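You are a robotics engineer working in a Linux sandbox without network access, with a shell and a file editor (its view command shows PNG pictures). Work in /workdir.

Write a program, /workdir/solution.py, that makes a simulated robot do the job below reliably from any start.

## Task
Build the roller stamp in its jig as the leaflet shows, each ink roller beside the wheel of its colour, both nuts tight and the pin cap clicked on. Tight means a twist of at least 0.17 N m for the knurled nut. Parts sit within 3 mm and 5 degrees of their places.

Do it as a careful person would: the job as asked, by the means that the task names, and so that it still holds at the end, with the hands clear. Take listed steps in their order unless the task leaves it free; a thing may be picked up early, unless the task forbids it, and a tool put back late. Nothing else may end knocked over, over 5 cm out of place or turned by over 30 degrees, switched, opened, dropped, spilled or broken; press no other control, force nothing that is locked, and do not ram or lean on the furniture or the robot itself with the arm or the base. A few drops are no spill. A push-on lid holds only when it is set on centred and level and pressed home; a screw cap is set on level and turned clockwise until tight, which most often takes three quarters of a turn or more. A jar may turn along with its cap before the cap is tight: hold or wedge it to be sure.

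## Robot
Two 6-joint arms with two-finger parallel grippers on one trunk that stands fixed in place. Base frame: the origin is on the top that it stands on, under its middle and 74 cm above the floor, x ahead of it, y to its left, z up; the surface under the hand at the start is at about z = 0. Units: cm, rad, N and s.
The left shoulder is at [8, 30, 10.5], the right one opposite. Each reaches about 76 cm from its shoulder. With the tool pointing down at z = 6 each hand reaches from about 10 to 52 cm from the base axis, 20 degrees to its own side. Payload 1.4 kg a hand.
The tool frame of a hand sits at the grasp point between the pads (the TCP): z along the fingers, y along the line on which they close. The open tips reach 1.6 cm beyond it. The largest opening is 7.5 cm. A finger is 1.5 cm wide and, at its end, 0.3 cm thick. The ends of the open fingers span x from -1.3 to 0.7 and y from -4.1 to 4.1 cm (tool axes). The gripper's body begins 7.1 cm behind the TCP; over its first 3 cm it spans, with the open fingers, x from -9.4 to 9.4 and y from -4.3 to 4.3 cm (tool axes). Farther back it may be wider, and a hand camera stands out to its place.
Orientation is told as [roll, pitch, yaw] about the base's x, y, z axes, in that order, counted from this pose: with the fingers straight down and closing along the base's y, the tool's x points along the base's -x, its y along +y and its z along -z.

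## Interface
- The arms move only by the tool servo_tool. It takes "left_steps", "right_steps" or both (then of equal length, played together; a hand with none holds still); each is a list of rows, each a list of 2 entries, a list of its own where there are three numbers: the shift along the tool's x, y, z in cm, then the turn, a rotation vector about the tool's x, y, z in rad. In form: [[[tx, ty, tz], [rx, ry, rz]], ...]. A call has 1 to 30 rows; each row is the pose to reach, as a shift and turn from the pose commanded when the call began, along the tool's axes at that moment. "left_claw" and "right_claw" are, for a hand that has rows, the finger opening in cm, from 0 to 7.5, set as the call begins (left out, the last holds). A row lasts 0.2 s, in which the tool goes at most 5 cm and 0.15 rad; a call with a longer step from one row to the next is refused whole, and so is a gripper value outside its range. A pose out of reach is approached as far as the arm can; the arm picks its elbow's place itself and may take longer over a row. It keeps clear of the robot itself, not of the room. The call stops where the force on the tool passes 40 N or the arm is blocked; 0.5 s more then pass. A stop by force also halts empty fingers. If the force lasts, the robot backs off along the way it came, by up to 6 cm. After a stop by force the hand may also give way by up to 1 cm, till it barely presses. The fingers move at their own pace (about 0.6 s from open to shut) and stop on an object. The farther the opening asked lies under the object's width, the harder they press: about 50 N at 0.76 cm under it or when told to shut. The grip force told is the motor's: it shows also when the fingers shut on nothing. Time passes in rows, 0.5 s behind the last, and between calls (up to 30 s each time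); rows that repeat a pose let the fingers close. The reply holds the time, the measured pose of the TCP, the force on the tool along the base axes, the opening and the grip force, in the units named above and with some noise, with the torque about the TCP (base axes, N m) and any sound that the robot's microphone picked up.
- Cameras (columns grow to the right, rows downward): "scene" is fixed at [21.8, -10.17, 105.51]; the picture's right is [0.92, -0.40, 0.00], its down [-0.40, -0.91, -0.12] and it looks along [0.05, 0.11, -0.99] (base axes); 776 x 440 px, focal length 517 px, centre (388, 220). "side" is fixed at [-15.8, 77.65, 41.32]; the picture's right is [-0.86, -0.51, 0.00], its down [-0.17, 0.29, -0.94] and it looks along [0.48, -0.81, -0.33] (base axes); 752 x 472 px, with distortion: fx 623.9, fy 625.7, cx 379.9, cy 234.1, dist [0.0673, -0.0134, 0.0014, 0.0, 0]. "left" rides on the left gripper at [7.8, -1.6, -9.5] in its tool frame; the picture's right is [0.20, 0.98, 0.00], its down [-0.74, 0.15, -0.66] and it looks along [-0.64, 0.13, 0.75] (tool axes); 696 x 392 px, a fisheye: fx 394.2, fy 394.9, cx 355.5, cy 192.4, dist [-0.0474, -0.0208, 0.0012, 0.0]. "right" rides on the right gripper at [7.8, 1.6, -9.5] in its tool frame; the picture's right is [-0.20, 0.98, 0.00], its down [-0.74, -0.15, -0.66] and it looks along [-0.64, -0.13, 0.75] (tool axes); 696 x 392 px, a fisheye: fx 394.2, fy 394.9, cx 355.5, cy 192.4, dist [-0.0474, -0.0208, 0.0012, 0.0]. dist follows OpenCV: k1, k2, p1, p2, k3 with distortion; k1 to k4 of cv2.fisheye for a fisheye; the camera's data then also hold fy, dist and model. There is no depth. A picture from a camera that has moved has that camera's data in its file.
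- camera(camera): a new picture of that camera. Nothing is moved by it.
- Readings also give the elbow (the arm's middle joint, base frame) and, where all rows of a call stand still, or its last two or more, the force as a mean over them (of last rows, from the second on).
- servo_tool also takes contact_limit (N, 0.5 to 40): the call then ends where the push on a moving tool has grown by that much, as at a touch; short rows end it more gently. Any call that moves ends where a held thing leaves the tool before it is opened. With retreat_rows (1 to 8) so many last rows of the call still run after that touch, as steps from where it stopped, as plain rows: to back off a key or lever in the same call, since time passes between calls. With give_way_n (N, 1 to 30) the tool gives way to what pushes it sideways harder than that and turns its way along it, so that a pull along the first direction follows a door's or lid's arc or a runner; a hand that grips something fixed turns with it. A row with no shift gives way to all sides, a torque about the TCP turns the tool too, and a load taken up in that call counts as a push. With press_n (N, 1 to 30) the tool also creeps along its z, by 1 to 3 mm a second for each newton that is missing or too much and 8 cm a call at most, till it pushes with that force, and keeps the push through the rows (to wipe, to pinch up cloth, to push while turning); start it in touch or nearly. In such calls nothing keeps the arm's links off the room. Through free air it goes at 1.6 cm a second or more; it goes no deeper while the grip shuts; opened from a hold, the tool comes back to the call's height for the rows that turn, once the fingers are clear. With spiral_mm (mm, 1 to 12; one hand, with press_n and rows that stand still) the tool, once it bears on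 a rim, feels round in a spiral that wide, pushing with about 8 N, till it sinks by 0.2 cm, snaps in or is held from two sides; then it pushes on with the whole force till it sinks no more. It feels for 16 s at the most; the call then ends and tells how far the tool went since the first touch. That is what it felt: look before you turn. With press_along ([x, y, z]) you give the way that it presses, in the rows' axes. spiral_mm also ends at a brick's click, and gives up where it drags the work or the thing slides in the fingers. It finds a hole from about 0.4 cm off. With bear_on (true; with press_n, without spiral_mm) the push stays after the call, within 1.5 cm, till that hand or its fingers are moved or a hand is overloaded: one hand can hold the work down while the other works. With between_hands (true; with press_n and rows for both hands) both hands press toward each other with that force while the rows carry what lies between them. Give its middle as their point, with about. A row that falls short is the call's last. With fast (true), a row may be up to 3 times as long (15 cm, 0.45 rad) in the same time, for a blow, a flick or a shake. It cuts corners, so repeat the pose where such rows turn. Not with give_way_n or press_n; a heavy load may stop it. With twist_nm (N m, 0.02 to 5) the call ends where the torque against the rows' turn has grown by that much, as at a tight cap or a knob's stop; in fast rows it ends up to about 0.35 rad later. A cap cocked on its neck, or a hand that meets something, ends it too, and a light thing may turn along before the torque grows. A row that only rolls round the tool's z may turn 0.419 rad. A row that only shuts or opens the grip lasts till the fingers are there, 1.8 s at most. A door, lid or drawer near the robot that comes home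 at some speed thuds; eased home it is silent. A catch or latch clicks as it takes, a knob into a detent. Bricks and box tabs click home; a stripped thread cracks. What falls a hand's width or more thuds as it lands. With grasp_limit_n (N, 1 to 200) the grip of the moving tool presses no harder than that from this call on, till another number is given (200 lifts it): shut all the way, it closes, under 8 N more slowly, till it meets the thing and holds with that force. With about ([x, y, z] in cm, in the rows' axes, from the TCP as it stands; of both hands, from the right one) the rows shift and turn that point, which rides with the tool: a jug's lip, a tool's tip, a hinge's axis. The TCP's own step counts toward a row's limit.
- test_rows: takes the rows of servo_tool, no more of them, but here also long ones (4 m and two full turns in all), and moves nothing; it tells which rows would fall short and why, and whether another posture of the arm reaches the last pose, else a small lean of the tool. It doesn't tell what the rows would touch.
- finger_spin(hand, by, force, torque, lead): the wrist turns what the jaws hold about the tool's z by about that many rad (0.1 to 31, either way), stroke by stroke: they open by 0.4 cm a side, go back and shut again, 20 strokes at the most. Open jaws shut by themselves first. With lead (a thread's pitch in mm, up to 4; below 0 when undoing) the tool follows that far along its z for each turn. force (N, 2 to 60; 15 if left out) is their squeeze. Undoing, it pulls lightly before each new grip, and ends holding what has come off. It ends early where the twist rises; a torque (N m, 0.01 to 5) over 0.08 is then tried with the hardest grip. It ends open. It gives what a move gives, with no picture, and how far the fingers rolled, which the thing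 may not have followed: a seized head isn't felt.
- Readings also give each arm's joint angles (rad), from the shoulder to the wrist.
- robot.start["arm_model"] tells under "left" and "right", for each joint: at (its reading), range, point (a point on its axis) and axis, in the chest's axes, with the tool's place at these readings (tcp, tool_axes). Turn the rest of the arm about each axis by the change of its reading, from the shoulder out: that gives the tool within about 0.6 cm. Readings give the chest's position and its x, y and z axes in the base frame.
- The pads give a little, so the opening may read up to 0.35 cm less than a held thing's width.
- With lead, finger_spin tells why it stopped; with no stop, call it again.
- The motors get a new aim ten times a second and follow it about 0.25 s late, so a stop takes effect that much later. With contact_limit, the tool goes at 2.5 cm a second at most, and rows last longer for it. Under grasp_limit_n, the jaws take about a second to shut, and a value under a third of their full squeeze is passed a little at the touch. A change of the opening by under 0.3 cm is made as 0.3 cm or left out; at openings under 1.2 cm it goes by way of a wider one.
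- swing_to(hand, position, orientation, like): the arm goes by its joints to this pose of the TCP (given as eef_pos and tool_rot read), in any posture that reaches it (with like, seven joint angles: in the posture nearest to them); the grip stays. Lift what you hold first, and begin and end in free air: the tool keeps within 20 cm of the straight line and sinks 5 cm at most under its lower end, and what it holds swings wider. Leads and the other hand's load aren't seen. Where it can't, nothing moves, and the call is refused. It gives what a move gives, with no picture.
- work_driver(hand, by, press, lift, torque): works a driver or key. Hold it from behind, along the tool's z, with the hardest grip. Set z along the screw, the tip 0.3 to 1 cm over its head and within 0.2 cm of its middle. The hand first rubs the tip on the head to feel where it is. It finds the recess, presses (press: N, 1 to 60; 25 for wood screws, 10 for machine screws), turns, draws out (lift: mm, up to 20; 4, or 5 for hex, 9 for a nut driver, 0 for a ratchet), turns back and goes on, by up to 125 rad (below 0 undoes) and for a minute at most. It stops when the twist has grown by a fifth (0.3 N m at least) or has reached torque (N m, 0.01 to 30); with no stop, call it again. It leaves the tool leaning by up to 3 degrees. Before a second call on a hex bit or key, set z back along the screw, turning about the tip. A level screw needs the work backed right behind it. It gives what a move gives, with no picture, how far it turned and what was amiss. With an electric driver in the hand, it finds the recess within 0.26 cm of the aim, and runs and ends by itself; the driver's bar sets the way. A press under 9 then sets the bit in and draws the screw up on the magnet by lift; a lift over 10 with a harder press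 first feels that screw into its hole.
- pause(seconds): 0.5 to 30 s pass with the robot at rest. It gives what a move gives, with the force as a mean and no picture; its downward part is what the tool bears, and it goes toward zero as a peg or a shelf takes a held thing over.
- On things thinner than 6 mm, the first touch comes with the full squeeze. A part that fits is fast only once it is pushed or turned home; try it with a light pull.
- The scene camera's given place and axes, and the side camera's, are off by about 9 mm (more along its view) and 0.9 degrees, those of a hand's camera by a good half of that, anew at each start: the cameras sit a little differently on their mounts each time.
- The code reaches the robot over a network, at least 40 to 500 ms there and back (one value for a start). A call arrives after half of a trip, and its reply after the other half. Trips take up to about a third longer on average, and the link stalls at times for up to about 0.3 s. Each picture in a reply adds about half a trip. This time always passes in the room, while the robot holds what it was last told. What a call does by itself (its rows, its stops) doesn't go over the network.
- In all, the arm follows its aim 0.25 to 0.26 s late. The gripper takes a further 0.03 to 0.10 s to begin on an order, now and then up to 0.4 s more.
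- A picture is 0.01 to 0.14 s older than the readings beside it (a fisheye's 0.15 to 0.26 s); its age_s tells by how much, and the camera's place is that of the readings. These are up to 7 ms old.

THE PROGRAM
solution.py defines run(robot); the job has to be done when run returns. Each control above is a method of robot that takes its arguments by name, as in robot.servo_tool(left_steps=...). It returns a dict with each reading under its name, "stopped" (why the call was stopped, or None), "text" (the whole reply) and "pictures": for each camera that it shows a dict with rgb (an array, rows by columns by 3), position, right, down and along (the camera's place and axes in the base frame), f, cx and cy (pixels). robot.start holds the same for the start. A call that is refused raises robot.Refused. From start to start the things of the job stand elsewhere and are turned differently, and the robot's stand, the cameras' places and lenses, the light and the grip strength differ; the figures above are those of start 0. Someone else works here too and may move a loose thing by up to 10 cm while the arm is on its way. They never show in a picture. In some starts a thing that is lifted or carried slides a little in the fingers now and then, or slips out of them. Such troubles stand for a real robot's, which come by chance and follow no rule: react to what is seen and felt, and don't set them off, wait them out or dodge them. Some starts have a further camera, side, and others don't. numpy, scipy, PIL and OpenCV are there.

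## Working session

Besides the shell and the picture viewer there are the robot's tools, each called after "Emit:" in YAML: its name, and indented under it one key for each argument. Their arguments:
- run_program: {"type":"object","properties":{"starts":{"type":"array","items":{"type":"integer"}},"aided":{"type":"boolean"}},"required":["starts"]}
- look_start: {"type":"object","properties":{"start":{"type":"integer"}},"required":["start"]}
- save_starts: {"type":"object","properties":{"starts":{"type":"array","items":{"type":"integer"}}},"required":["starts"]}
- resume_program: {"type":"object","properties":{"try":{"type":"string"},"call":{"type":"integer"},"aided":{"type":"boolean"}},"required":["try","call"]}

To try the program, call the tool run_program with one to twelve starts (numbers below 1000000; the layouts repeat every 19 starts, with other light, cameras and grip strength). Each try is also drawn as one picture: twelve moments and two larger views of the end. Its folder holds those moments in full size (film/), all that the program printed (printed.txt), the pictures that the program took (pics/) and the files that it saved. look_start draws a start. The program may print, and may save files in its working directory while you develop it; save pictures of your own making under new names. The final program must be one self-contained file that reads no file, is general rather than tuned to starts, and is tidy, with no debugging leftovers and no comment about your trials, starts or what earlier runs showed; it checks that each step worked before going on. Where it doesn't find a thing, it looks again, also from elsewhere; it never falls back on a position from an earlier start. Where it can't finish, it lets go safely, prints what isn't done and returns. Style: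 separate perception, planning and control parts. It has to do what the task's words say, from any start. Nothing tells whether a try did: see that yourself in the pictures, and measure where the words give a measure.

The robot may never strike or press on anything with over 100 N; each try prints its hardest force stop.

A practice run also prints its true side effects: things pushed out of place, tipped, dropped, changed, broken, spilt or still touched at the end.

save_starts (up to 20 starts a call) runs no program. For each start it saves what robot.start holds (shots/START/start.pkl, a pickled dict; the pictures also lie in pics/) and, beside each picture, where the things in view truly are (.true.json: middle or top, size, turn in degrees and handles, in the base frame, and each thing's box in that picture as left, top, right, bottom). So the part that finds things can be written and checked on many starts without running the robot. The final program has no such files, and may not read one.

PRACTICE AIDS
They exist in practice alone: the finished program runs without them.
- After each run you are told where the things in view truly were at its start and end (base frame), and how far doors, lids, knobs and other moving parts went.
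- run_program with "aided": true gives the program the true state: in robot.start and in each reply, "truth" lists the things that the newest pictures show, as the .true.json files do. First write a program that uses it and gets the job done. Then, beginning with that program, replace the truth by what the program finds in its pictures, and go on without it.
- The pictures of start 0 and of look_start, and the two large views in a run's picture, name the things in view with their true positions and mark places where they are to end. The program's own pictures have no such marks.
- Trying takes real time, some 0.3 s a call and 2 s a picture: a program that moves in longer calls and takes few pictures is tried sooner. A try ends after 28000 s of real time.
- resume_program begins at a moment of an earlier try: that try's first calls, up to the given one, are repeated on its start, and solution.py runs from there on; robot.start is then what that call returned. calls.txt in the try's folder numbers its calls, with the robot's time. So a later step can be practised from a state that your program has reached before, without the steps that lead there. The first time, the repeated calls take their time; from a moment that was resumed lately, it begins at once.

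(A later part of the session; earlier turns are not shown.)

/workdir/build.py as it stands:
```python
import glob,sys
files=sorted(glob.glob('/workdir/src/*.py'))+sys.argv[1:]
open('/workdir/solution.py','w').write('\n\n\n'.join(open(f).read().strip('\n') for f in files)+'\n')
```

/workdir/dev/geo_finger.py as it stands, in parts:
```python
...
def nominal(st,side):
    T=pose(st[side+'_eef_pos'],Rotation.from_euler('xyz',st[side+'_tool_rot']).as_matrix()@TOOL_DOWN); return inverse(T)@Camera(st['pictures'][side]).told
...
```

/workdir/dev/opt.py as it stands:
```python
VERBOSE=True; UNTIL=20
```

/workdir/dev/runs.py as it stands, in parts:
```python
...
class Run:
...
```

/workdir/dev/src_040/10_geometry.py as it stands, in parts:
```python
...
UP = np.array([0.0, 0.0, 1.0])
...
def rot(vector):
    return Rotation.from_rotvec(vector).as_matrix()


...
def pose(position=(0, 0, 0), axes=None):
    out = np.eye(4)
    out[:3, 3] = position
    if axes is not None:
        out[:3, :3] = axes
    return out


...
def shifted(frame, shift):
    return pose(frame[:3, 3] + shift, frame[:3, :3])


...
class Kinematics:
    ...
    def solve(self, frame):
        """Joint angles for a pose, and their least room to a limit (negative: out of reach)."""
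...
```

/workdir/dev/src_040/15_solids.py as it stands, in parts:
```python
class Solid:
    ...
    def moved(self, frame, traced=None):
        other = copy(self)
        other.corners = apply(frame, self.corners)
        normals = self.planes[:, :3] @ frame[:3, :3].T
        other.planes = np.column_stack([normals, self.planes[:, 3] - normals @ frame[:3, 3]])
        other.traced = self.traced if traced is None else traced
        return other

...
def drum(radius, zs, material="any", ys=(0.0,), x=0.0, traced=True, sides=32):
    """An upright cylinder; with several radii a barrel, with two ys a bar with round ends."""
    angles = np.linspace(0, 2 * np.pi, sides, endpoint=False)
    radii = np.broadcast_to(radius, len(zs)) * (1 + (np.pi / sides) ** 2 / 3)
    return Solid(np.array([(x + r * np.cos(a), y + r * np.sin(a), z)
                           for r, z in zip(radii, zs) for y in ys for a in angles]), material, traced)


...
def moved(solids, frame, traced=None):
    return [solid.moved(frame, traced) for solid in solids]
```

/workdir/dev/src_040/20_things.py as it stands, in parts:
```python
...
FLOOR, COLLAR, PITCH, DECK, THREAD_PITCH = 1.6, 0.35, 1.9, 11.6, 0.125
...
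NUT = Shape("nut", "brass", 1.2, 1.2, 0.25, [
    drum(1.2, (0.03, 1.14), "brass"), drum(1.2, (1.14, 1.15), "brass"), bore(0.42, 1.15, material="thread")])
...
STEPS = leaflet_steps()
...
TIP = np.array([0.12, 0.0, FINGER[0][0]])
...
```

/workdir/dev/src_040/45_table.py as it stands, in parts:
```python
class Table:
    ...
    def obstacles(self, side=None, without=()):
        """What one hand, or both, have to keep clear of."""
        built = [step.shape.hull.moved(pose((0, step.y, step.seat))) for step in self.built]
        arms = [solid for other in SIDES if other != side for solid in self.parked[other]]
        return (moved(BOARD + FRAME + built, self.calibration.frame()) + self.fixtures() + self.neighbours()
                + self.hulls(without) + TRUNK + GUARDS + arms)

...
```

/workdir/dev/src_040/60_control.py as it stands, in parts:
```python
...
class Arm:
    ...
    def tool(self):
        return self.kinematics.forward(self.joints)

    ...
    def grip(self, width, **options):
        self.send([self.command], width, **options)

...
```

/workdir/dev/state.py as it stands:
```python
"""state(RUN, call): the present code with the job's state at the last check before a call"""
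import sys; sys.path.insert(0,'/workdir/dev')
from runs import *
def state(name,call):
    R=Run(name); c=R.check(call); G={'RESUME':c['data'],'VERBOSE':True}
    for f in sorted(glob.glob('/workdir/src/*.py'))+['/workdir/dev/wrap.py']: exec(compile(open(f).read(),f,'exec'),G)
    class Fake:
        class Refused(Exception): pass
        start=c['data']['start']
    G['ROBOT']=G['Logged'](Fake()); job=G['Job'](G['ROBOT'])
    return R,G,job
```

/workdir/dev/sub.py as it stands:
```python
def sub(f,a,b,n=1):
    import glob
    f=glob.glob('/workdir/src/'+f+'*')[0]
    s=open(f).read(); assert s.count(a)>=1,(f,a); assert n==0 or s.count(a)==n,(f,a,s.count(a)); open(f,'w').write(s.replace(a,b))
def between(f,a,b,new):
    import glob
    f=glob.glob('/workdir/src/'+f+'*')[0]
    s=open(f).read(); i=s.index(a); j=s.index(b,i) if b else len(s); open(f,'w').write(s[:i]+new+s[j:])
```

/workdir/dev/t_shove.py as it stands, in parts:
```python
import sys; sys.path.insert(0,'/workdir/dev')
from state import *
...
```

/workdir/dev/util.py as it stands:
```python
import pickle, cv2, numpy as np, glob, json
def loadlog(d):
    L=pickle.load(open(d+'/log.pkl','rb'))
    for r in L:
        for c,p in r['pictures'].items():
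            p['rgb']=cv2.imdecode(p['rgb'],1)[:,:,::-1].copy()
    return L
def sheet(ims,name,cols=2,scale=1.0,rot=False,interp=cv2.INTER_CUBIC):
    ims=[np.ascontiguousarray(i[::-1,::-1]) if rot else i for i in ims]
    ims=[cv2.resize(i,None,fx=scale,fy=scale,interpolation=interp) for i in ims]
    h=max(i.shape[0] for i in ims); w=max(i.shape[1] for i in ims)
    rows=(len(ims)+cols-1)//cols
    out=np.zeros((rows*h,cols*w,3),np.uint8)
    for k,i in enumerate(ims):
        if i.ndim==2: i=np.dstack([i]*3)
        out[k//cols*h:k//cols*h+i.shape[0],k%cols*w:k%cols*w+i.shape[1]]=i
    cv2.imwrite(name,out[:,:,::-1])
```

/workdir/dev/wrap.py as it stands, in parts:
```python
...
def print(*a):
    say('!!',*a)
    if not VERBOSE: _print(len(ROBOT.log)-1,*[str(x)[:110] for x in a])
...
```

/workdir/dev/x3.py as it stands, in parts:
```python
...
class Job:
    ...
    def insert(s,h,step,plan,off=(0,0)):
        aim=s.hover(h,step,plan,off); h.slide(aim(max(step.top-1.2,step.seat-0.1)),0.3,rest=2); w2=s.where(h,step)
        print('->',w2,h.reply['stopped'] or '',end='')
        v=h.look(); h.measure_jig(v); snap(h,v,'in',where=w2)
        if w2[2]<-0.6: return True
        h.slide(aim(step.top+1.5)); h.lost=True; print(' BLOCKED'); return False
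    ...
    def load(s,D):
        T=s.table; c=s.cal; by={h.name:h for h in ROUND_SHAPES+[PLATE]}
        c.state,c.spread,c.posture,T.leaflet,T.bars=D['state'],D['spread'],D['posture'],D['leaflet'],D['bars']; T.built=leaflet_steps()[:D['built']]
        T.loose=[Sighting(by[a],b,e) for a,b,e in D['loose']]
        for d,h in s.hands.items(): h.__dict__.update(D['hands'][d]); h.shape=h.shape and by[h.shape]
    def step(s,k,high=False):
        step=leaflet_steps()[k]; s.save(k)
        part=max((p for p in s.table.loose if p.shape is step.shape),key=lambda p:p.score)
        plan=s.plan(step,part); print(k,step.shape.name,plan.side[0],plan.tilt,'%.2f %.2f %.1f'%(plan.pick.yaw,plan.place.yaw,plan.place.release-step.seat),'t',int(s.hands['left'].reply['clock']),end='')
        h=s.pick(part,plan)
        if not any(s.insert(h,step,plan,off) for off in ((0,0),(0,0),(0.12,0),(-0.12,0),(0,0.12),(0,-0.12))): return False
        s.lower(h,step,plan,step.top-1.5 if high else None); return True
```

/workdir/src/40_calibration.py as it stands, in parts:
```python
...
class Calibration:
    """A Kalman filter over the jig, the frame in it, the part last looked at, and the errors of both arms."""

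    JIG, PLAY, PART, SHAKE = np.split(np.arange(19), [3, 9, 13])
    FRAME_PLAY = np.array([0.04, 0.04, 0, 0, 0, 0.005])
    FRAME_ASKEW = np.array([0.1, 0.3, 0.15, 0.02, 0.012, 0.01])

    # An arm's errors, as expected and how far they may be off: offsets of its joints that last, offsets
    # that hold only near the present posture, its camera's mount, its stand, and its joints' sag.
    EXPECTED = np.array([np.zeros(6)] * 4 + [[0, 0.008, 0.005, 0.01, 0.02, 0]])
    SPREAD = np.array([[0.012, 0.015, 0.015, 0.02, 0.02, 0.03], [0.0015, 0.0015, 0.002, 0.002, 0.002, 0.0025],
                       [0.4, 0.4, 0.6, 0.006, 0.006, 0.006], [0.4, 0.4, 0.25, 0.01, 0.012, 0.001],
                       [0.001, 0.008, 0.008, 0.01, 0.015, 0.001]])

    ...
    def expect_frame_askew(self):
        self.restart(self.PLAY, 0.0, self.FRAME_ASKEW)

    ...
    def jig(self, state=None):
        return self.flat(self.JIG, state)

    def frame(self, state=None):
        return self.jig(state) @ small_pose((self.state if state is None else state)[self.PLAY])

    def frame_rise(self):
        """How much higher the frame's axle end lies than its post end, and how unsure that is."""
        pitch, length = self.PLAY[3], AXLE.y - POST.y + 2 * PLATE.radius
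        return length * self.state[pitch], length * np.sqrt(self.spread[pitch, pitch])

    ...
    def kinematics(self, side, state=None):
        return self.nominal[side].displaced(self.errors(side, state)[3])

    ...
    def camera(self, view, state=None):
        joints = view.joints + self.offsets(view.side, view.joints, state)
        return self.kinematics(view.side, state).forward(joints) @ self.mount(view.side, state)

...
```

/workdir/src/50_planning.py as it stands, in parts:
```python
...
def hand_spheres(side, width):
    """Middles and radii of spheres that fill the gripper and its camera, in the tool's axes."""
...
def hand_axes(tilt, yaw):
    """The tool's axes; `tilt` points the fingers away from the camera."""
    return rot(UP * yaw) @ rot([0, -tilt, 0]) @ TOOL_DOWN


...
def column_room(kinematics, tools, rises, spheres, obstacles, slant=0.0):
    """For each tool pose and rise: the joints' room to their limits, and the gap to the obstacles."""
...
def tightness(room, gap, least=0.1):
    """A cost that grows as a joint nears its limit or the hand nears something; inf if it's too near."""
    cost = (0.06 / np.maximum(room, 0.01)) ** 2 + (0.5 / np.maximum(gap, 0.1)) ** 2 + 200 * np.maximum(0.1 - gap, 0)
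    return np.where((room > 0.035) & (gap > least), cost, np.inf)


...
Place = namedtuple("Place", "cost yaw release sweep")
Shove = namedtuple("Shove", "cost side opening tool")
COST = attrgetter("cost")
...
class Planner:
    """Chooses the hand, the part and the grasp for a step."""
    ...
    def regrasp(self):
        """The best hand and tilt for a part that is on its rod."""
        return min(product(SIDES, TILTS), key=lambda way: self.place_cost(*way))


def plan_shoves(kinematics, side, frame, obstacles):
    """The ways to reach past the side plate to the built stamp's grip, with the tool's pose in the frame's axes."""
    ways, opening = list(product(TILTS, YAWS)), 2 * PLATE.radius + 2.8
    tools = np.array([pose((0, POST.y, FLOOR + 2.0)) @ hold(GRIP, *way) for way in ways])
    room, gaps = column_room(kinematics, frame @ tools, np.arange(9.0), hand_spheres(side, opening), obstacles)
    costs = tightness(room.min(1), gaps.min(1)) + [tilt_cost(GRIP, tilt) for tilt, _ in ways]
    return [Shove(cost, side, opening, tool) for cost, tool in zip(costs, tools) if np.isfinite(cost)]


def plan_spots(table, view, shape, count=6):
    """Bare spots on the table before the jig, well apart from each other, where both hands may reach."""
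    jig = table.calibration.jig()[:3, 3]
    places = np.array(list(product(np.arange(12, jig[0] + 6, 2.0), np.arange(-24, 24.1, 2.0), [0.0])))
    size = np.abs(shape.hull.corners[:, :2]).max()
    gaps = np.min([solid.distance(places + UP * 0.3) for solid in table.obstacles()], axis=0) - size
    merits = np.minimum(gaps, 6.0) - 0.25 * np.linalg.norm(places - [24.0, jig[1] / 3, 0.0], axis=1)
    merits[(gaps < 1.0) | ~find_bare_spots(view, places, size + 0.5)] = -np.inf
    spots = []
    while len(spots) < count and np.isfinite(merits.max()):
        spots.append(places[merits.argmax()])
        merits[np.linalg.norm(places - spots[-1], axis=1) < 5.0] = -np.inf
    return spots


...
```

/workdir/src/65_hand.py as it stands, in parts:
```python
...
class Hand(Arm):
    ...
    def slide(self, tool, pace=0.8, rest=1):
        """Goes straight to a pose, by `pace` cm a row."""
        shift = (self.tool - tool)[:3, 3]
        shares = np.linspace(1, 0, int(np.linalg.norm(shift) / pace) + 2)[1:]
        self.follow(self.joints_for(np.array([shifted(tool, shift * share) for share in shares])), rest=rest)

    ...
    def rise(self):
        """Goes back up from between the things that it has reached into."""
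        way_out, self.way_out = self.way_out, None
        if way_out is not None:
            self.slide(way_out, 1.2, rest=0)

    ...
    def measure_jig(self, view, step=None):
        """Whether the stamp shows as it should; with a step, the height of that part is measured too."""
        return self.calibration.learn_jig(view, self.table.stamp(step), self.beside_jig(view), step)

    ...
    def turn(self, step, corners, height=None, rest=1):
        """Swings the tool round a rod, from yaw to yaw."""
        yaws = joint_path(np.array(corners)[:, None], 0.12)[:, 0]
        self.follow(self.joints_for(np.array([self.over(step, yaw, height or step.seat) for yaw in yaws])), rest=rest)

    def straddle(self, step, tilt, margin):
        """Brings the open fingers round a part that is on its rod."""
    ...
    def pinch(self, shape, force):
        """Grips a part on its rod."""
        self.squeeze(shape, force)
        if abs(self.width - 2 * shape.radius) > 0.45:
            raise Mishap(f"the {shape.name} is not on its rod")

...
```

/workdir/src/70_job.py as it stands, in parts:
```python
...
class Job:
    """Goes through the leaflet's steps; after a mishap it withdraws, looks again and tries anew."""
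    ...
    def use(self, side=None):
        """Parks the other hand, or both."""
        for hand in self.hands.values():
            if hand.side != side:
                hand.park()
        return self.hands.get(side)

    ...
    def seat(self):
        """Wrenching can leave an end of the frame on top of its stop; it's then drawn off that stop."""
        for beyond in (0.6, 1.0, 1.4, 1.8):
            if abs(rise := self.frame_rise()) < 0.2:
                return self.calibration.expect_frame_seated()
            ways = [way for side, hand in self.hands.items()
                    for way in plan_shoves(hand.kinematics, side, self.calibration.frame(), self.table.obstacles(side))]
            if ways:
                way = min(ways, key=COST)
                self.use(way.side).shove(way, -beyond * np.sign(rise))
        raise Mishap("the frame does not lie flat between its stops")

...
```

Emit:
resume_program:
  try: "040_start77782"
  call: 747
  aided: true

```text
start 77782: the program ran to its end; ended at 1599 s after 56 calls; force stops 0; side effects: none; picture: runs/041_start77782/film.png
truly, at the start (base frame, cm): red picture wheel middle [23.0, 14.5, 0.6], turned -114.0 degrees; red ink roller middle [27.7, -23.9, 1.0], turned -59.0 degrees; yellow picture wheel middle [38.0, 21.1, 0.6], turned -112.0 degrees; spacer ring middle [20.2, -12.3, 0.4], turned -88.0 degrees; yellow ink roller middle [38.0, -22.2, 1.0], turned -4.0 degrees; green picture wheel middle [27.4, 27.6, 0.6], turned -3.0 degrees; spacer ring middle [16.7, -7.7, 0.4], turned -169.0 degrees; green ink roller middle [38.0, -13.9, 1.0], turned 85.0 degrees; blue picture wheel middle [38.5, 31.8, 0.6], turned -8.0 degrees; spacer ring middle [19.3, 0.5, 0.4], turned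 107.0 degrees; blue ink roller middle [7.8, -3.4, 1.0], turned 110.0 degrees; purple picture wheel middle [17.1, 27.5, 0.6], turned 99.0 degrees; spacer ring middle [26.4, -3.1, 0.4], turned -86.0 degrees; purple ink roller middle [30.0, -13.1, 1.0], turned -163.0 degrees; wooden grip middle [45.1, -22.3, 4.8], turned 8.0 degrees; side plate middle [44.0, 7.0, 1.3], turned -90.0 degrees
truly, at the end (base frame, cm): red picture wheel middle [34.1, 9.4, 2.5], turned 47.0 degrees; red ink roller middle [34.1, 5.6, 2.5], turned 72.0 degrees; yellow picture wheel middle [34.1, 9.4, 4.4], turned -114.0 degrees; spacer ring middle [34.1, 9.4, 3.5], turned 170.0 degrees; yellow ink roller middle [34.1, 5.6, 4.4], turned 72.0 degrees; green picture wheel middle [34.1, 9.4, 6.3], turned 90.0 degrees; spacer ring middle [34.1, 9.4, 9.1], turned -149.0 degrees; green ink roller middle [34.1, 5.6, 6.3], turned 106.0 degrees; blue picture wheel middle [34.1, 9.4, 8.2], turned -21.0 degrees; spacer ring middle [34.1, 9.4, 5.4], turned 161.0 degrees; blue ink roller middle [34.1, 5.6, 8.2], turned 42.0 degrees; purple picture wheel middle [34.1, 9.4, 10.1], turned 146.0 degrees; spacer ring middle [34.1, 9.4, 7.2], turned 116.0 degrees; purple ink roller middle [34.1, 5.6, 10.1], turned 162.0 degrees; wooden grip middle [33.9, -3.2, 6.4], turned 27.0 degrees; side plate middle [34.0, 3.1, 11.2], turned -91.0 degrees
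   0     0 == 19 seating the frame
   3  1470     jig 0.83/647 x2 7 
   3  1470     rise -0.48 sd 0.06
   6  1476     jig 0.70/983 x2 3 
   6  1476     rise -0.52 sd 0.04
   6  1476   RISE -0.52 play [ 0.02 -0.49  0.12 -0.52 -0.03 -0.05]
   8  1485 SHOVE right 0.60
  11  1492     jig 0.77/522 x2 1 
  14  1498     slide shove err [-0.02  0.13  0.03] z 9.68
  16  1502     slide shove err [-0.01 -0.62  0.21] z 9.54
  17  1504     slide shove err [ 0.   -0.04  0.21] z 9.53
  24  1520     jig 0.76/651 x2 5 
  24  1520     rise -0.38 sd 0.07
  27  1525     jig 0.70/1008 x2 6 
  27  1525     rise -0.45 sd 0.04
  30  1534     jig 0.70/628 x2 4 
  30  1534     rise -0.49 sd 0.03
  30  1534   RISE -0.49 play [ 0.03 -0.47  0.08 -0.49 -0.08 -0.19]
  32  1542 SHOVE right 1.00
  35  1548     jig 0.78/518 x2 1 
  38  1555     slide shove err [-0.16  0.    0.1 ] z 9.72
  40  1560     slide shove err [-0.08 -0.85  0.07] z 9.39
  41  1561     slide shove err [-0.21  0.03 -0.01] z 9.32
  48  1578     jig 0.83/648 x2 2 
  48  1578     rise -0.07 sd 0.06
  51  1583     jig 0.71/955 x2 4 
  51  1583     rise -0.10 sd 0.04
  54  1592     jig 0.73/617 x2 6 
  54  1592     rise -0.13 sd 0.03
  54  1592   RISE -0.13 play [ 0.01  0.02 -0.08 -0.13 -0.05 -0.19]
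  56  1599 !! The stamp is built.
```

```bash
cd /workdir; python - <<'E'
import sys; sys.path.insert(0,'/workdir/dev')
from sub import *
sub('70',"for beyond in (0.6, 1.0, 1.4, 1.8):","for beyond in (1.0, 1.4, 1.8, 1.8):")
sub('70',"frame_rise()) < 0.2:","frame_rise()) < 0.25:")
E
cat > dev/e9.py <<'E'
def _run(robot):
    job=Job(robot); job.seat()
    st=STEPS[16]; side,tilt=Planner(job.table,st).regrasp(); h=job.use(side)
    place=h.straddle(st,tilt,0.9); h.turn(st,(place.yaw,place.yaw-1.5)); h.pinch(NUT,h.FULL_GRIP); t=h.tool; F=job.calibration.jig()[:3,:3]
    for d in ((0,0,1.3),(0,0.7,1.3),(0,0.7,0.4)): h.slide(shifted(t,F@d),0.2,rest=2)
    h.grip(4.2); h.way_out=shifted(h.tool,UP*2.5); h.rise()
    job.seat(); job.use()
E
echo "VERBOSE=True" > dev/opt.py; python build.py dev/resume_data.py dev/opt.py dev/wrap.py dev/e9.py
```

```text
(no output)
```

Emit:
resume_program:
  try: "040_start77782"
  call: 747
  aided: true

```text
start 77782: the program ran to its end; ended at 1654 s after 79 calls; force stops 0; side effects: none; picture: runs/042_start77782/film.png
truly, at the start (base frame, cm): red picture wheel middle [23.0, 14.5, 0.6], turned -114.0 degrees; red ink roller middle [27.7, -23.9, 1.0], turned -59.0 degrees; yellow picture wheel middle [38.0, 21.1, 0.6], turned -112.0 degrees; spacer ring middle [20.2, -12.3, 0.4], turned -88.0 degrees; yellow ink roller middle [38.0, -22.2, 1.0], turned -4.0 degrees; green picture wheel middle [27.4, 27.6, 0.6], turned -3.0 degrees; spacer ring middle [16.7, -7.7, 0.4], turned -169.0 degrees; green ink roller middle [38.0, -13.9, 1.0], turned 85.0 degrees; blue picture wheel middle [38.5, 31.8, 0.6], turned -8.0 degrees; spacer ring middle [19.3, 0.5, 0.4], turned 107.0 degrees; blue ink roller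 middle [7.8, -3.4, 1.0], turned 110.0 degrees; purple picture wheel middle [17.1, 27.5, 0.6], turned 99.0 degrees; spacer ring middle [26.4, -3.1, 0.4], turned -86.0 degrees; purple ink roller middle [30.0, -13.1, 1.0], turned -163.0 degrees; wooden grip middle [45.1, -22.3, 4.8], turned 8.0 degrees; side plate middle [44.0, 7.0, 1.3], turned -90.0 degrees
truly, at the end (base frame, cm): red picture wheel middle [34.1, 9.0, 2.6], turned 45.0 degrees; red ink roller middle [34.0, 5.3, 2.7], turned 70.0 degrees; yellow picture wheel middle [34.2, 9.1, 4.5], turned -116.0 degrees; yellow ink roller middle [34.1, 5.3, 4.6], turned 70.0 degrees; green picture wheel middle [34.3, 9.1, 6.4], turned 88.0 degrees; green ink roller middle [34.2, 5.4, 6.5], turned 104.0 degrees; blue picture wheel middle [34.4, 9.2, 8.3], turned -24.0 degrees; blue ink roller middle [34.2, 5.5, 8.4], turned 40.0 degrees; purple picture wheel middle [34.5, 9.2, 10.2], turned 143.0 degrees; purple ink roller middle [34.3, 5.5, 10.3], turned 160.0 degrees; wooden grip middle [33.6, -3.4, 6.8], turned 25.0 degrees; side plate middle [34.2, 3.0, 11.4], turned -93.0 degrees; knurled nut middle [34.6, 9.2, 12.3], turned -74.0 degrees; knurled nut middle [43.9, -14.3, 0.6], turned -43.0 degrees; pin cap middle [23.1, -17.3, 0.7], turned -74.0 degrees; roller frame middle [34.0, 2.9, 7.1], turned -93.0 degrees
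   3  1471     jig 0.83/648 x2 7 
   3  1471     rise -0.48 sd 0.06
   6  1476     jig 0.73/983 x2 2 
   6  1476     rise -0.53 sd 0.04
   9  1485     jig 0.74/634 x2 3 
   9  1485     rise -0.55 sd 0.03
   9  1485   RISE -0.55 play [ 0.03 -0.51  0.09 -0.55 -0.01 -0.08]
  11  1492 SHOVE right 1.00
  14  1499     jig 0.76/531 x2 0 
  17  1505     slide shove err [ 0.04  0.08 -0.02] z 9.62
  19  1510     slide shove err [ 0.02 -0.93  0.18] z 9.50
  20  1512     slide shove err [-0.05 -0.    0.16] z 9.48
  27  1528     jig 0.67/672 x2 4 
  27  1528     rise -0.00 sd 0.10
  30  1533     jig 0.65/967 x2 16 LOW
  30  1533     rise -0.27 sd 0.05
  33  1542     jig 0.53/641 x2 8 LOW
  33  1542     rise -0.35 sd 0.04
  36  1547     jig 0.57/802 x2 1 LOW
  36  1547     rise -0.35 sd 0.04
  36  1547   RISE -0.35 play [-0.01 -0.32  0.09 -0.35  0.42 -0.47]
  38  1555 SHOVE right 1.40
  41  1562     jig 0.54/533 x2 10 LOW
  44  1568     slide shove err [-0.19 -0.04  0.15] z 9.78
  46  1574     slide shove err [-0.21 -1.35  0.29] z 9.62
  47  1575     slide shove err [-0.16  0.04  0.13] z 9.45
  54  1592     jig 0.68/665 x2 4 
  54  1592     rise 0.01 sd 0.09
  57  1597     jig 0.58/983 x2 13 LOW
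  57  1597     rise -0.17 sd 0.06
  60  1606     jig 0.50/628 x2 2 LOW
  60  1606     rise -0.21 sd 0.05
  63  1611     jig 0.51/833 x2 1 LOW
  63  1611     rise -0.21 sd 0.04
  68  1625     jig 0.67/692 x2 2 
  68  1625     rise -0.21 sd 0.04
  71  1630     jig 0.45/570 x2 1 LOW
  71  1630     rise -0.21 sd 0.04
  74  1638     jig 0.65/910 x2 2 
  74  1638     rise -0.22 sd 0.04
  74  1638   RISE -0.22 play [ 0.05 -0.2   0.04 -0.22  0.43 -0.31]
  79  1653     jig 0.28/391 x2 19 LOW
  79  1653 !!  raise Mishap("the stamp does not show as it should")
<run_path>.Mishap: the stamp does not show as it should

  79  1653 Traceback (most recent call last):
  File "solution.py", line 2261, in run
    try: _run(ROBOT)
         ~~~~^^^^^^^
  File "solution.py", line 2270, in _run
    place=h.straddle(st,tilt,0.9); h.turn(st,(place.yaw,place.yaw-1.5)); h.pinch(NUT,h.FULL_GRIP); t=h.tool; F=job.calibration.jig()[:3,:3]
  File "solution.py", line 1850, in straddle
    raise Mishap("the stamp does not show as it should")
<run_path>.Mishap: the stamp does not show as it should
```

```bash
cd /workdir; ls runs/042_start77782 runs/042_start77782/pics | head -60; python - <<'E'
import glob,cv2,numpy as np,sys
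sys.path.insert(0,'/workdir/dev')
from util import sheet
fs=sorted([f for f in glob.glob('/workdir/runs/042_start77782/pics/*.png') if '/000_' not in f],key=lambda x:int(x.split('/')[-1].split('_')[0]))
print([f.split('/')[-1] for f in fs])
ims=[cv2.imread(f)[:,:,::-1] for f in fs if 'scene' not in f]
sheet([ims[k] for k in (0,3,4,6,7,8)],'/tmp/a.png',2)
E
```

```text
runs/042_start77782:
calls.txt
film
film.png
pics
printed.txt
solution.py

runs/042_start77782/pics:
806_left.json
806_left.png
809_left.json
809_left.png
812_left.json
812_left.png
815_left.json
815_left.png
820_right.json
820_right.png
833_left.json
833_left.png
836_left.json
836_left.png
839_left.json
839_left.png
843_left.json
843_left.png
848_right.json
848_right.png
861_left.json
861_left.png
864_left.json
864_left.png
867_left.json
867_left.png
870_left.json
870_left.png
875_right.json
875_right.png
879_right.json
879_right.png
882_right.json
882_right.png
887_left.json
887_left.png
['806_left.png', '809_left.png', '812_left.png', '815_left.png', '820_right.png', '833_left.png', '836_left.png', '839_left.png', '843_left.png', '848_right.png', '861_left.png', '864_left.png', '867_left.png', '870_left.png', '875_right.png', '879_right.png', '882_right.png', '887_left.png']
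```

View /tmp/a.png

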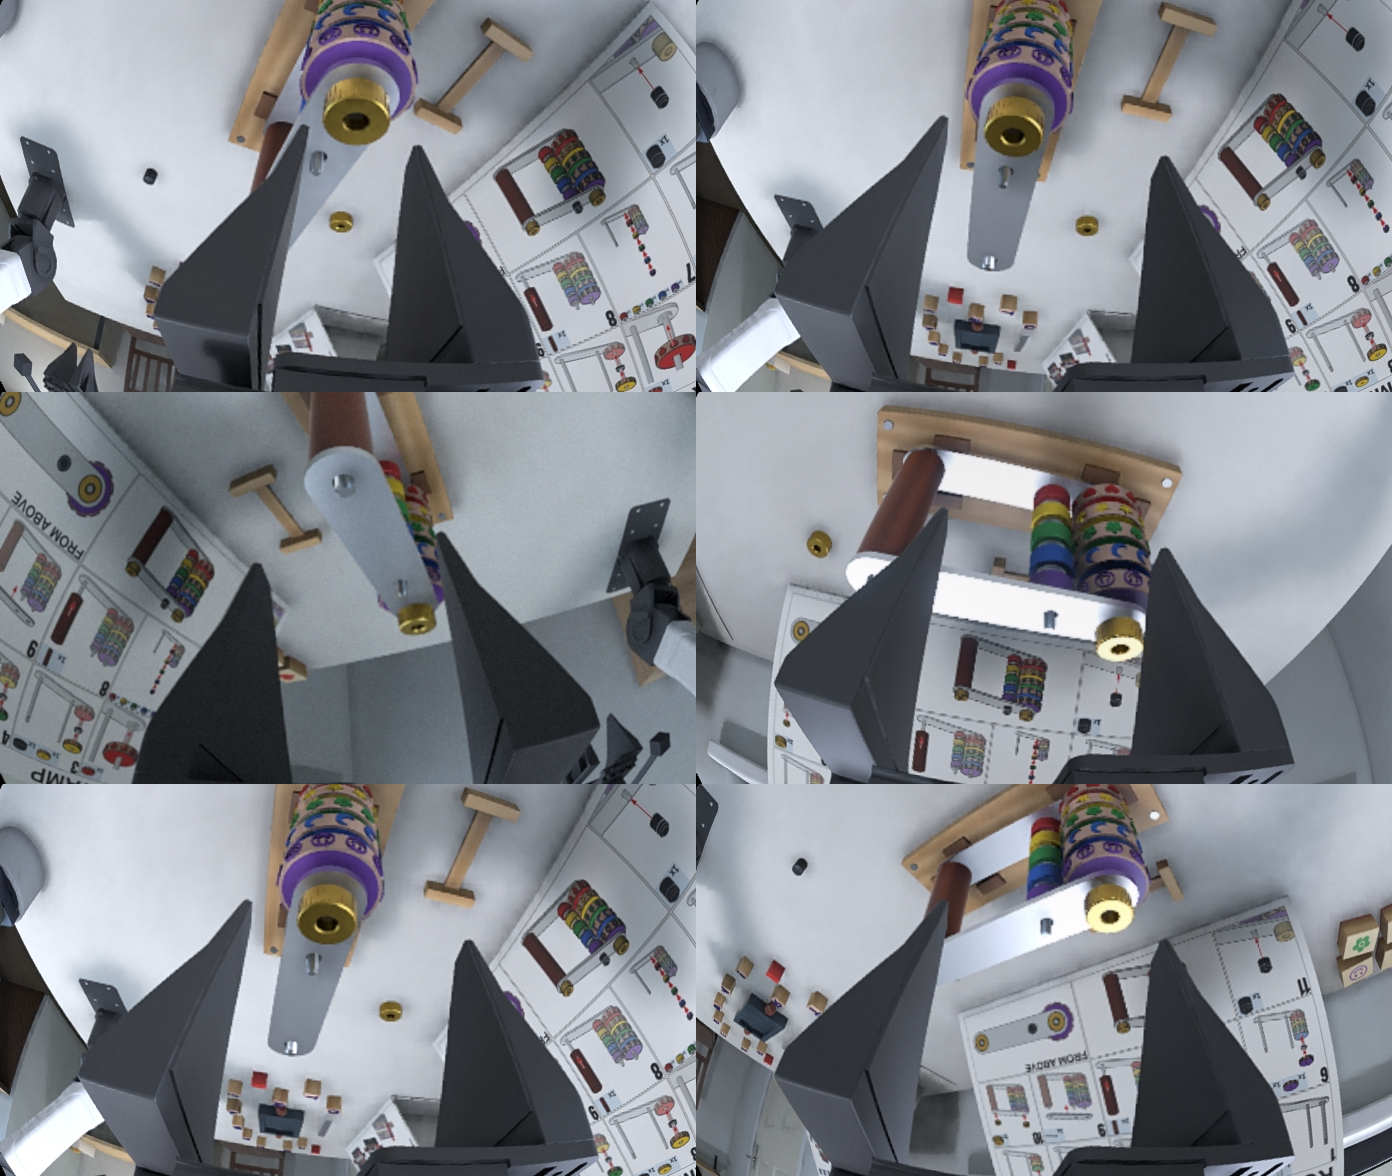

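```bash
cd /workdir; cat runs/042_start77782/pics/809_left.json; echo; cat > dev/t_askew.py <<'E'
import sys,json; sys.path.insert(0,'/workdir/dev')
from state import *
import io,contextlib
def pic(f):
    p=json.load(open(f[:-4]+'.json')); p['rgb']=cv2.imread(f)[:,:,::-1].copy(); return p
def do_one(run,groups,prior):
    with contextlib.redirect_stdout(io.StringIO()): R,G,job=state('040_start77782',747)
    cal=job.calibration; cal.FRAME_ASKEW=np.array(prior)
    fs=sorted([f for f in glob.glob('/workdir/runs/%s*/pics/*.png'%run) if '/000_' not in f],key=lambda x:int(x.split('/')[-1].split('_')[0]))
    for g in groups:
        cal.expect_frame_askew(); out=[]
        for k in g:
            side='left' if 'left' in fs[k] else 'right'; h=job.hands[side]; v=G['View'](pic(fs[k]))
            v.side,v.width,v.joints=side,7.5,h.nominal.solve(v.camera.told@G['inverse'](G['camera_mount'](side)))[0]; h.width=7.5; cal.place(v)
            with contextlib.redirect_stdout(io.StringIO()): ok=h.measure_jig(v); r=cal.frame_rise()
            n=G['NOTES'][-1]; out.append('%d %.2f x2 %2.0f r %.2f±%.2f'%(ok,n['support'],n['x']@n['x'],*r))
        print(run,' | '.join(out),(cal.state[cal.PLAY]*[1,1,1,15.7,15.7,15.7]).round(2))
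for prior in ([0.25,0.3,0.15,0.02,0.025,0.025],[0.15,0.3,0.15,0.02,0.03,0.03]):
    do_one('041',[(1,2),(4,5,6),(8,9,10)],prior)
    do_one('042',[(1,2,3),(5,6,7,8),(10,11,12,13,14,15,16)],prior)
E
python dev/t_askew.py
```

```text
{"position": [15.96, 20.51, 26.95], "right": [0.5612, 0.8259, -0.0549], "down": [0.526, -0.3046, 0.7941], "along": [0.6391, -0.4745, -0.6054], "f": 394.2, "cx": 355.5, "cy": 192.4, "fy": 394.9, "dist": [-0.0474, -0.0208, 0.0012, 0.0], "model": "fisheye", "age_s": 0.182}
041 1 0.82 x2  7 r -0.46±0.06 | 1 0.70 x2  4 r -0.51±0.04 [ 0.02 -0.5   0.12 -0.51 -0.06 -0.05]
041 1 0.78 x2  5 r -0.42±0.07 | 1 0.70 x2  6 r -0.46±0.04 | 1 0.71 x2  3 r -0.49±0.03 [ 0.03 -0.48  0.09 -0.49 -0.12 -0.21]
041 1 0.84 x2  2 r -0.09±0.06 | 1 0.69 x2  5 r -0.14±0.04 | 1 0.74 x2  6 r -0.14±0.03 [ 0.01  0.01 -0.07 -0.14 -0.08 -0.22]
042 1 0.83 x2  7 r -0.47±0.06 | 1 0.73 x2  3 r -0.52±0.04 | 1 0.74 x2  2 r -0.54±0.03 [ 0.04 -0.51  0.1  -0.54 -0.04 -0.07]
042 1 0.74 x2  7 r -0.25±0.09 | 1 0.73 x2  6 r -0.39±0.05 | 1 0.70 x2  4 r -0.44±0.03 | 1 0.71 x2  1 r -0.45±0.03 [-0.26 -0.37  0.14 -0.45  0.66 -0.73]
042 1 0.79 x2 12 r -0.38±0.06 | 1 0.70 x2  6 r -0.43±0.04 | 1 0.72 x2  5 r -0.47±0.03 | 1 0.69 x2  0 r -0.47±0.03 | 1 0.81 x2  2 r -0.47±0.03 | 1 0.78 x2  4 r -0.49±0.02 | 1 0.78 x2  3 r -0.49±0.02 [-0.29 -0.35  0.18 -0.49  0.65 -0.84]
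041 1 0.83 x2  7 r -0.46±0.06 | 1 0.70 x2  4 r -0.52±0.04 [ 0.02 -0.5   0.12 -0.52 -0.06 -0.05]
041 1 0.79 x2  5 r -0.42±0.07 | 1 0.71 x2  6 r -0.47±0.04 | 1 0.71 x2  3 r -0.50±0.03 [ 0.03 -0.48  0.09 -0.5  -0.12 -0.21]
041 1 0.84 x2  2 r -0.09±0.06 | 1 0.70 x2  5 r -0.13±0.04 | 1 0.74 x2  5 r -0.14±0.03 [ 0.02  0.01 -0.07 -0.14 -0.08 -0.22]
042 1 0.82 x2  7 r -0.48±0.06 | 1 0.73 x2  3 r -0.53±0.04 | 1 0.74 x2  2 r -0.54±0.03 [ 0.04 -0.51  0.1  -0.54 -0.04 -0.08]
042 1 0.81 x2 12 r -0.45±0.07 | 1 0.72 x2  1 r -0.47±0.04 | 1 0.71 x2  2 r -0.50±0.03 | 1 0.71 x2  0 r -0.50±0.03 [-0.26 -0.39  0.15 -0.5   0.65 -0.77]
042 1 0.75 x2  6 r -0.25±0.08 | 1 0.70 x2  8 r -0.38±0.04 | 1 0.68 x2  5 r -0.43±0.03 | 1 0.68 x2  1 r -0.44±0.03 | 1 0.81 x2  2 r -0.44±0.03 | 1 0.74 x2  6 r -0.47±0.02 | 1 0.78 x2  3 r -0.46±0.02 [-0.28 -0.34  0.17 -0.46  0.65 -0.82]
```

```bash
cd /workdir; cat > /tmp/p.py <<'E'
import sys; sys.path.insert(0,'/workdir/dev')
from sub import *
sub('40',"np.array([0.1, 0.3, 0.15, 0.02, 0.012, 0.01])","np.array([0.2, 0.3, 0.15, 0.02, 0.025, 0.025])")
between('50','def plan_shoves(','def plan_spots(','''def plan_shoves(kinematics, side, frame, step, obstacles):
    """The ways to stand the shut fingers a little way off the stamp's end that has the step's part,
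    so that only their tips would touch it; each has the tool's pose in the frame's axes."""
    radius, low = step.shape.radius, FLOOR + 0.9
    tip = np.array([0, step.y + np.sign(step.y) * (radius + 1.2), low])
    flare = drum((radius, radius + 1.5), (low, DECK + NUT.height), ys=(step.y,), sides=12).moved(frame)
    ways = list(product((0.0, 0.3, -0.3), (-0.25, -0.45, -0.6, 0.9), (-np.pi / 2, np.pi / 2)))
    tools = np.array([pose(tip, rot([0, lean, 0]) @ hand_axes(tilt, yaw)) @ pose(-TIP) for lean, tilt, yaw in ways])
    room, gaps = column_room(kinematics, frame @ tools, np.arange(13.0), hand_spheres(side, 0.0), obstacles + [flare])
    costs = tightness(room.min(1), gaps.min(1)) + [3 * abs(lean) + abs(tilt) for lean, tilt, _ in ways]
    return [Shove(cost, side, tool) for cost, tool in zip(costs, tools) if np.isfinite(cost)]


''')
sub('50','"cost side opening tool"','"cost side tool"')
E
python /tmp/p.py
cat > dev/t_shove.py <<'E'
import sys; sys.path.insert(0,'/workdir/dev')
from state import *
names=sorted(os.path.basename(d) for p in sys.argv[1:] for d in glob.glob('/workdir/runs/%s*'%p))
done=set()
for name in names:
    lay=int(name.split('start')[1])%19
    if lay in done: continue
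    R=Run(name); cs=[n for n in R.notes if n['tag']=='check' and n['index']==19]
    if not cs: continue
    done.add(lay)
    _,G,job=state(name,cs[0]['call']); cal=job.calibration; out=[]
    for st in (G['STEPS'][14],G['STEPS'][0]):
      for side,h in job.hands.items():
        w=sorted(G['plan_shoves'](h.kinematics,side,cal.frame(),st,job.table.obstacles(side)),key=G['COST'])
        out.append('%s %s n=%d %s'%(st.shape.name[:4],side[0],len(w),''.join('%.1f(z %.2f %.2f cam %+.0f)'%(x.cost,*x.tool[:2,2],x.tool[1,0]) for x in w[:1])))
    print(lay,cal.state[:2].round(0),' | '.join(out))
E
python dev/t_shove.py 040 039 037
```

```text
0 [33.  3.] grip l n=0  | grip r n=0  | red  l n=0  | red  r n=0 
1 [34.  3.] grip l n=0  | grip r n=0  | red  l n=0  | red  r n=0 
3 [33.  2.] grip l n=0  | grip r n=0  | red  l n=0  | red  r n=0 
5 [33.  3.] grip l n=0  | grip r n=0  | red  l n=0  | red  r n=0 
10 [34.  8.] grip l n=0  | grip r n=0  | red  l n=0  | red  r n=0 
11 [34. 13.] grip l n=0  | grip r n=0  | red  l n=0  | red  r n=0 
13 [33. 24.] grip l n=0  | grip r n=0  | red  l n=0  | red  r n=0 
15 [33.  3.] grip l n=0  | grip r n=0  | red  l n=0  | red  r n=0 
16 [34.  3.] grip l n=0  | grip r n=0  | red  l n=0  | red  r n=0 
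17 [28. -2.] grip l n=0  | grip r n=0  | red  l n=0  | red  r n=0 
18 [34. 33.] grip l n=0  | grip r n=0  | red  l n=0  | red  r n=0 
8 [29. -2.] grip l n=0  | grip r n=0  | red  l n=0  | red  r n=0 
2 [33.  3.] grip l n=0  | grip r n=0  | red  l n=0  | red  r n=0 
4 [34.  3.] grip l n=0  | grip r n=0  | red  l n=0  | red  r n=0 
6 [33.  3.] grip l n=0  | grip r n=0  | red  l n=0  | red  r n=0 
7 [34.  3.] grip l n=0  | grip r n=0  | red  l n=0  | red  r n=0 
9 [34.  3.] grip l n=0  | grip r n=0  | red  l n=0  | red  r n=0 
12 [33.  3.] grip l n=0  | grip r n=0  | red  l n=0  | red  r n=0 
14 [34. -2.] grip l n=0  | grip r n=0  | red  l n=0  | red  r n=0 
```

```bash
cd /workdir; cat src/15_solids.py; python - <<'E'
import sys; sys.path.insert(0,'/workdir/dev')
from state import *
R,G,job=state('040_start77782',747); globals().update({k:v for k,v in G.items() if k not in ('print','run')}); cal=job.calibration; frame=cal.frame()
print(job.hands['left'].kinematics.limits.T)
for step in (STEPS[14],STEPS[0]):
  for side,h in job.hands.items():
    radius, low = step.shape.radius, FLOOR + 0.9
    tip = np.array([0, step.y + np.sign(step.y) * (radius + 1.2), low])
    flare = drum((radius, radius + 1.5), (low, DECK + NUT.height), ys=(step.y,), sides=12).moved(frame)
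    ways = list(product((0.0,), (-0.25, -0.45, -0.6, 0.9), (-np.pi / 2, np.pi / 2)))
    tools = np.array([pose(tip, rot([0, lean, 0]) @ hand_axes(tilt, yaw)) @ pose(-TIP) for lean, tilt, yaw in ways])
    room, gaps = column_room(h.kinematics, frame @ tools, np.arange(13.0), hand_spheres(side, 0.0), job.table.obstacles(side) + [flare])
    for w,r,g in zip(ways,room,gaps): print(step.shape.name,side,np.round(w,2),'room %.2f %.2f'%(r[0],r.min()),'gap',g[::2].round(1))
E
```

```text
class Solid:
    """A convex body of one material: it hides things, shows an outline and can be bumped into."""

    def __init__(self, corners, material="any", traced=True):
        hull = ConvexHull(corners)
        self.corners, self.material, self.traced = hull.points, material, traced
        self.planes, face = np.unique(np.round(hull.equations, 6) + 0.0, axis=0, return_inverse=True)
        face = face.ravel()
        pairs = [(*np.delete(simplex, k), face[i], face[j])
                 for i, (simplex, beside) in enumerate(zip(hull.simplices, hull.neighbors))
                 for k, j in enumerate(beside) if face[i] < face[j]]
        self.edges = np.array(pairs)

    def moved(self, frame, traced=None):
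        other = copy(self)
        other.corners = apply(frame, self.corners)
        normals = self.planes[:, :3] @ frame[:3, :3].T
        other.planes = np.column_stack([normals, self.planes[:, 3] - normals @ frame[:3, 3]])
        other.traced = self.traced if traced is None else traced
        return other

    def distance(self, points):
        """How far points lie outside, at least (negative inside)."""
        return (points @ self.planes[:, :3].T + self.planes[:, 3]).max(-1)

    def depth(self, rays):
        """How far unit rays from the origin go until they meet the body (inf: they miss it)."""
        out = np.full(len(rays), np.inf)
        middle = self.corners.mean(0)
        size = np.linalg.norm(self.corners - middle, axis=1).max()
        close = middle @ middle - (rays @ middle) ** 2 < size ** 2
        slope = rays[close] @ self.planes[:, :3].T
        reach = -self.planes[:, 3] / np.where(np.abs(slope) < 1e-9, 1e-9, slope)
        enter = np.where(slope < 0, reach, 0.0).max(-1)
        leave = np.where(slope >= 0, reach, np.inf).min(-1)
        out[close] = np.where((enter < leave) & (enter > 0), enter, np.inf)
        return out

    def outline(self, spacing):
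        """Points on the outline as the origin sees it, `spacing` rad apart, and outward normals."""
        facing = self.planes[:, 3] > 0
        edges = self.edges[facing[self.edges[:, 2]] != facing[self.edges[:, 3]]]
        a, b = self.corners[edges[:, 0]], self.corners[edges[:, 1]]
        ends = np.r_[0.0, np.cumsum(np.linalg.norm(unit(a) - unit(b), axis=1))]
        marks = np.arange(spacing / 2, ends[-1], spacing)
        k = np.searchsorted(ends, marks) - 1
        share = (marks - ends[k]) / (ends[k + 1] - ends[k])
        normals = unit(np.cross(a, b))[k]
        return a[k] + (b - a)[k] * share[:, None], -normals * np.sign(normals @ self.corners.mean(0))[:, None]


def box(xs, ys, zs, material="any", traced=True):
    return Solid(np.array(list(product(xs, ys, zs)), float), material, traced)


def drum(radius, zs, material="any", ys=(0.0,), x=0.0, traced=True, sides=32):
    """An upright cylinder; with several radii a barrel, with two ys a bar with round ends."""
    angles = np.linspace(0, 2 * np.pi, sides, endpoint=False)
    radii = np.broadcast_to(radius, len(zs)) * (1 + (np.pi / sides) ** 2 / 3)
    return Solid(np.array([(x + r * np.cos(a), y + r * np.sin(a), z)
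                           for r, z in zip(radii, zs) for y in ys for a in angles]), material, traced)


def capsule(start, end, radius, count=48):
    """The hull of a ball that goes from one point to another."""
    heights, angles = np.linspace(-1, 1, count), np.arange(count) * np.pi * (3 - 5 ** 0.5)
    ball = radius * np.column_stack([*(np.sqrt(1 - heights ** 2) * [np.cos(angles), np.sin(angles)]), heights])
    return Solid(np.vstack([start + ball, end + ball]), traced=False)


def moved(solids, frame, traced=None):
    return [solid.moved(frame, traced) for solid in solids]


[[-2.58 -1.54  0.03 -1.54  0.03 -2.06]
 [ 3.02  2.06  3.05  1.54  3.11  2.06]]
grip left [ 0.   -0.25 -1.57] room -0.84 -2.03 gap [0. 0. 0. 0. 0. 0. 0.]
grip left [ 0.   -0.25  1.57] room -0.30 -0.30 gap [0. 0. 0. 0. 0. 0. 0.]
grip left [ 0.   -0.45 -1.57] room -1.64 -2.69 gap [0. 0. 0. 0. 0. 0. 0.]
grip left [ 0.   -0.45  1.57] room -0.28 -0.28 gap [0. 0. 0. 0. 0. 0. 0.]
grip left [ 0.   -0.6  -1.57] room -2.21 -3.13 gap [0. 0. 0. 0. 0. 0. 0.]
grip left [ 0.   -0.6   1.57] room -0.28 -0.28 gap [0. 0. 0. 0. 0. 0. 0.]
grip left [ 0.    0.9  -1.57] room 0.90 0.90 gap [-2.5 -2.3 -2.5 -2.5 -2.3 -1.6  0.2]
grip left [0.   0.9  1.57] room -2.11 -3.09 gap [0. 0. 0. 0. 0. 0. 0.]
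grip right [ 0.   -0.25 -1.57] room -0.04 -0.04 gap [0. 0. 0. 0. 0. 0. 0.]
grip right [ 0.   -0.25  1.57] room 0.17 -0.38 gap [-3.  -2.2 -2.4  0.   0.   0.   0. ]
grip right [ 0.   -0.45 -1.57] room 0.03 0.03 gap [ 0.6  0.3  0.1 -0.2 -0.5 -0.3  1.4]
grip right [ 0.   -0.45  1.57] room -0.06 -0.66 gap [0. 0. 0. 0. 0. 0. 0.]
grip right [ 0.   -0.6  -1.57] room 0.06 0.06 gap [ 0.6  0.4  0.1 -0.2 -0.5 -0.3  1.3]
grip right [ 0.   -0.6   1.57] room -0.26 -0.74 gap [0. 0. 0. 0. 0. 0. 0.]
grip right [ 0.    0.9  -1.57] room -0.62 -1.04 gap [0. 0. 0. 0. 0. 0. 0.]
grip right [0.   0.9  1.57] room 0.74 0.73 gap [ 0.5  0.3  0.1 -0.2 -0.5 -0.3  1.3]
red wheel left [ 0.   -0.25 -1.57] room 0.32 -0.15 gap [-3.4 -3.1 -3.3 -2.9 -1.7  0.   0. ]
red wheel left [ 0.   -0.25  1.57] room 0.19 0.19 gap [ 0.6  0.3 -0.  -0.3 -0.6 -0.3  1.5]
red wheel left [ 0.   -0.45 -1.57] room 0.16 -0.30 gap [-3.7 -3.2 -3.3  0.   0.   0.   0. ]
red wheel left [ 0.   -0.45  1.57] room 0.29 0.29 gap [ 0.6  0.3  0.  -0.3 -0.5 -0.3  1.4]
red wheel left [ 0.   -0.6  -1.57] room 0.03 -0.42 gap [-2.8  0.   0.   0.   0.   0.   0. ]
red wheel left [ 0.   -0.6   1.57] room 0.35 0.35 gap [ 0.6  0.4  0.1 -0.2 -0.5 -0.3  1.3]
red wheel left [ 0.    0.9  -1.57] room 0.66 0.46 gap [ 0.5  0.3  0.1 -0.2 -0.5 -0.3  1.3]
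red wheel left [0.   0.9  1.57] room -0.53 -0.73 gap [0. 0. 0. 0. 0. 0. 0.]
red wheel right [ 0.   -0.25 -1.57] room -0.42 -0.42 gap [0. 0. 0. 0. 0. 0. 0.]
red wheel right [ 0.   -0.25  1.57] room -2.39 -3.57 gap [0. 0. 0. 0. 0. 0. 0.]
red wheel right [ 0.   -0.45 -1.57] room -0.42 -0.42 gap [0. 0. 0. 0. 0. 0. 0.]
red wheel right [ 0.   -0.45  1.57] room -3.34 -4.38 gap [0. 0. 0. 0. 0. 0. 0.]
red wheel right [ 0.   -0.6  -1.57] room -0.43 -0.43 gap [0. 0. 0. 0. 0. 0. 0.]
red wheel right [ 0.   -0.6   1.57] room -4.00 -4.91 gap [0. 0. 0. 0. 0. 0. 0.]
red wheel right [ 0.    0.9  -1.57] room -3.86 -4.82 gap [0. 0. 0. 0. 0. 0. 0.]
red wheel right [0.   0.9  1.57] room 0.99 0.98 gap [-3.  -3.1 -3.2 -2.6 -2.3 -0.7  1. ]
```

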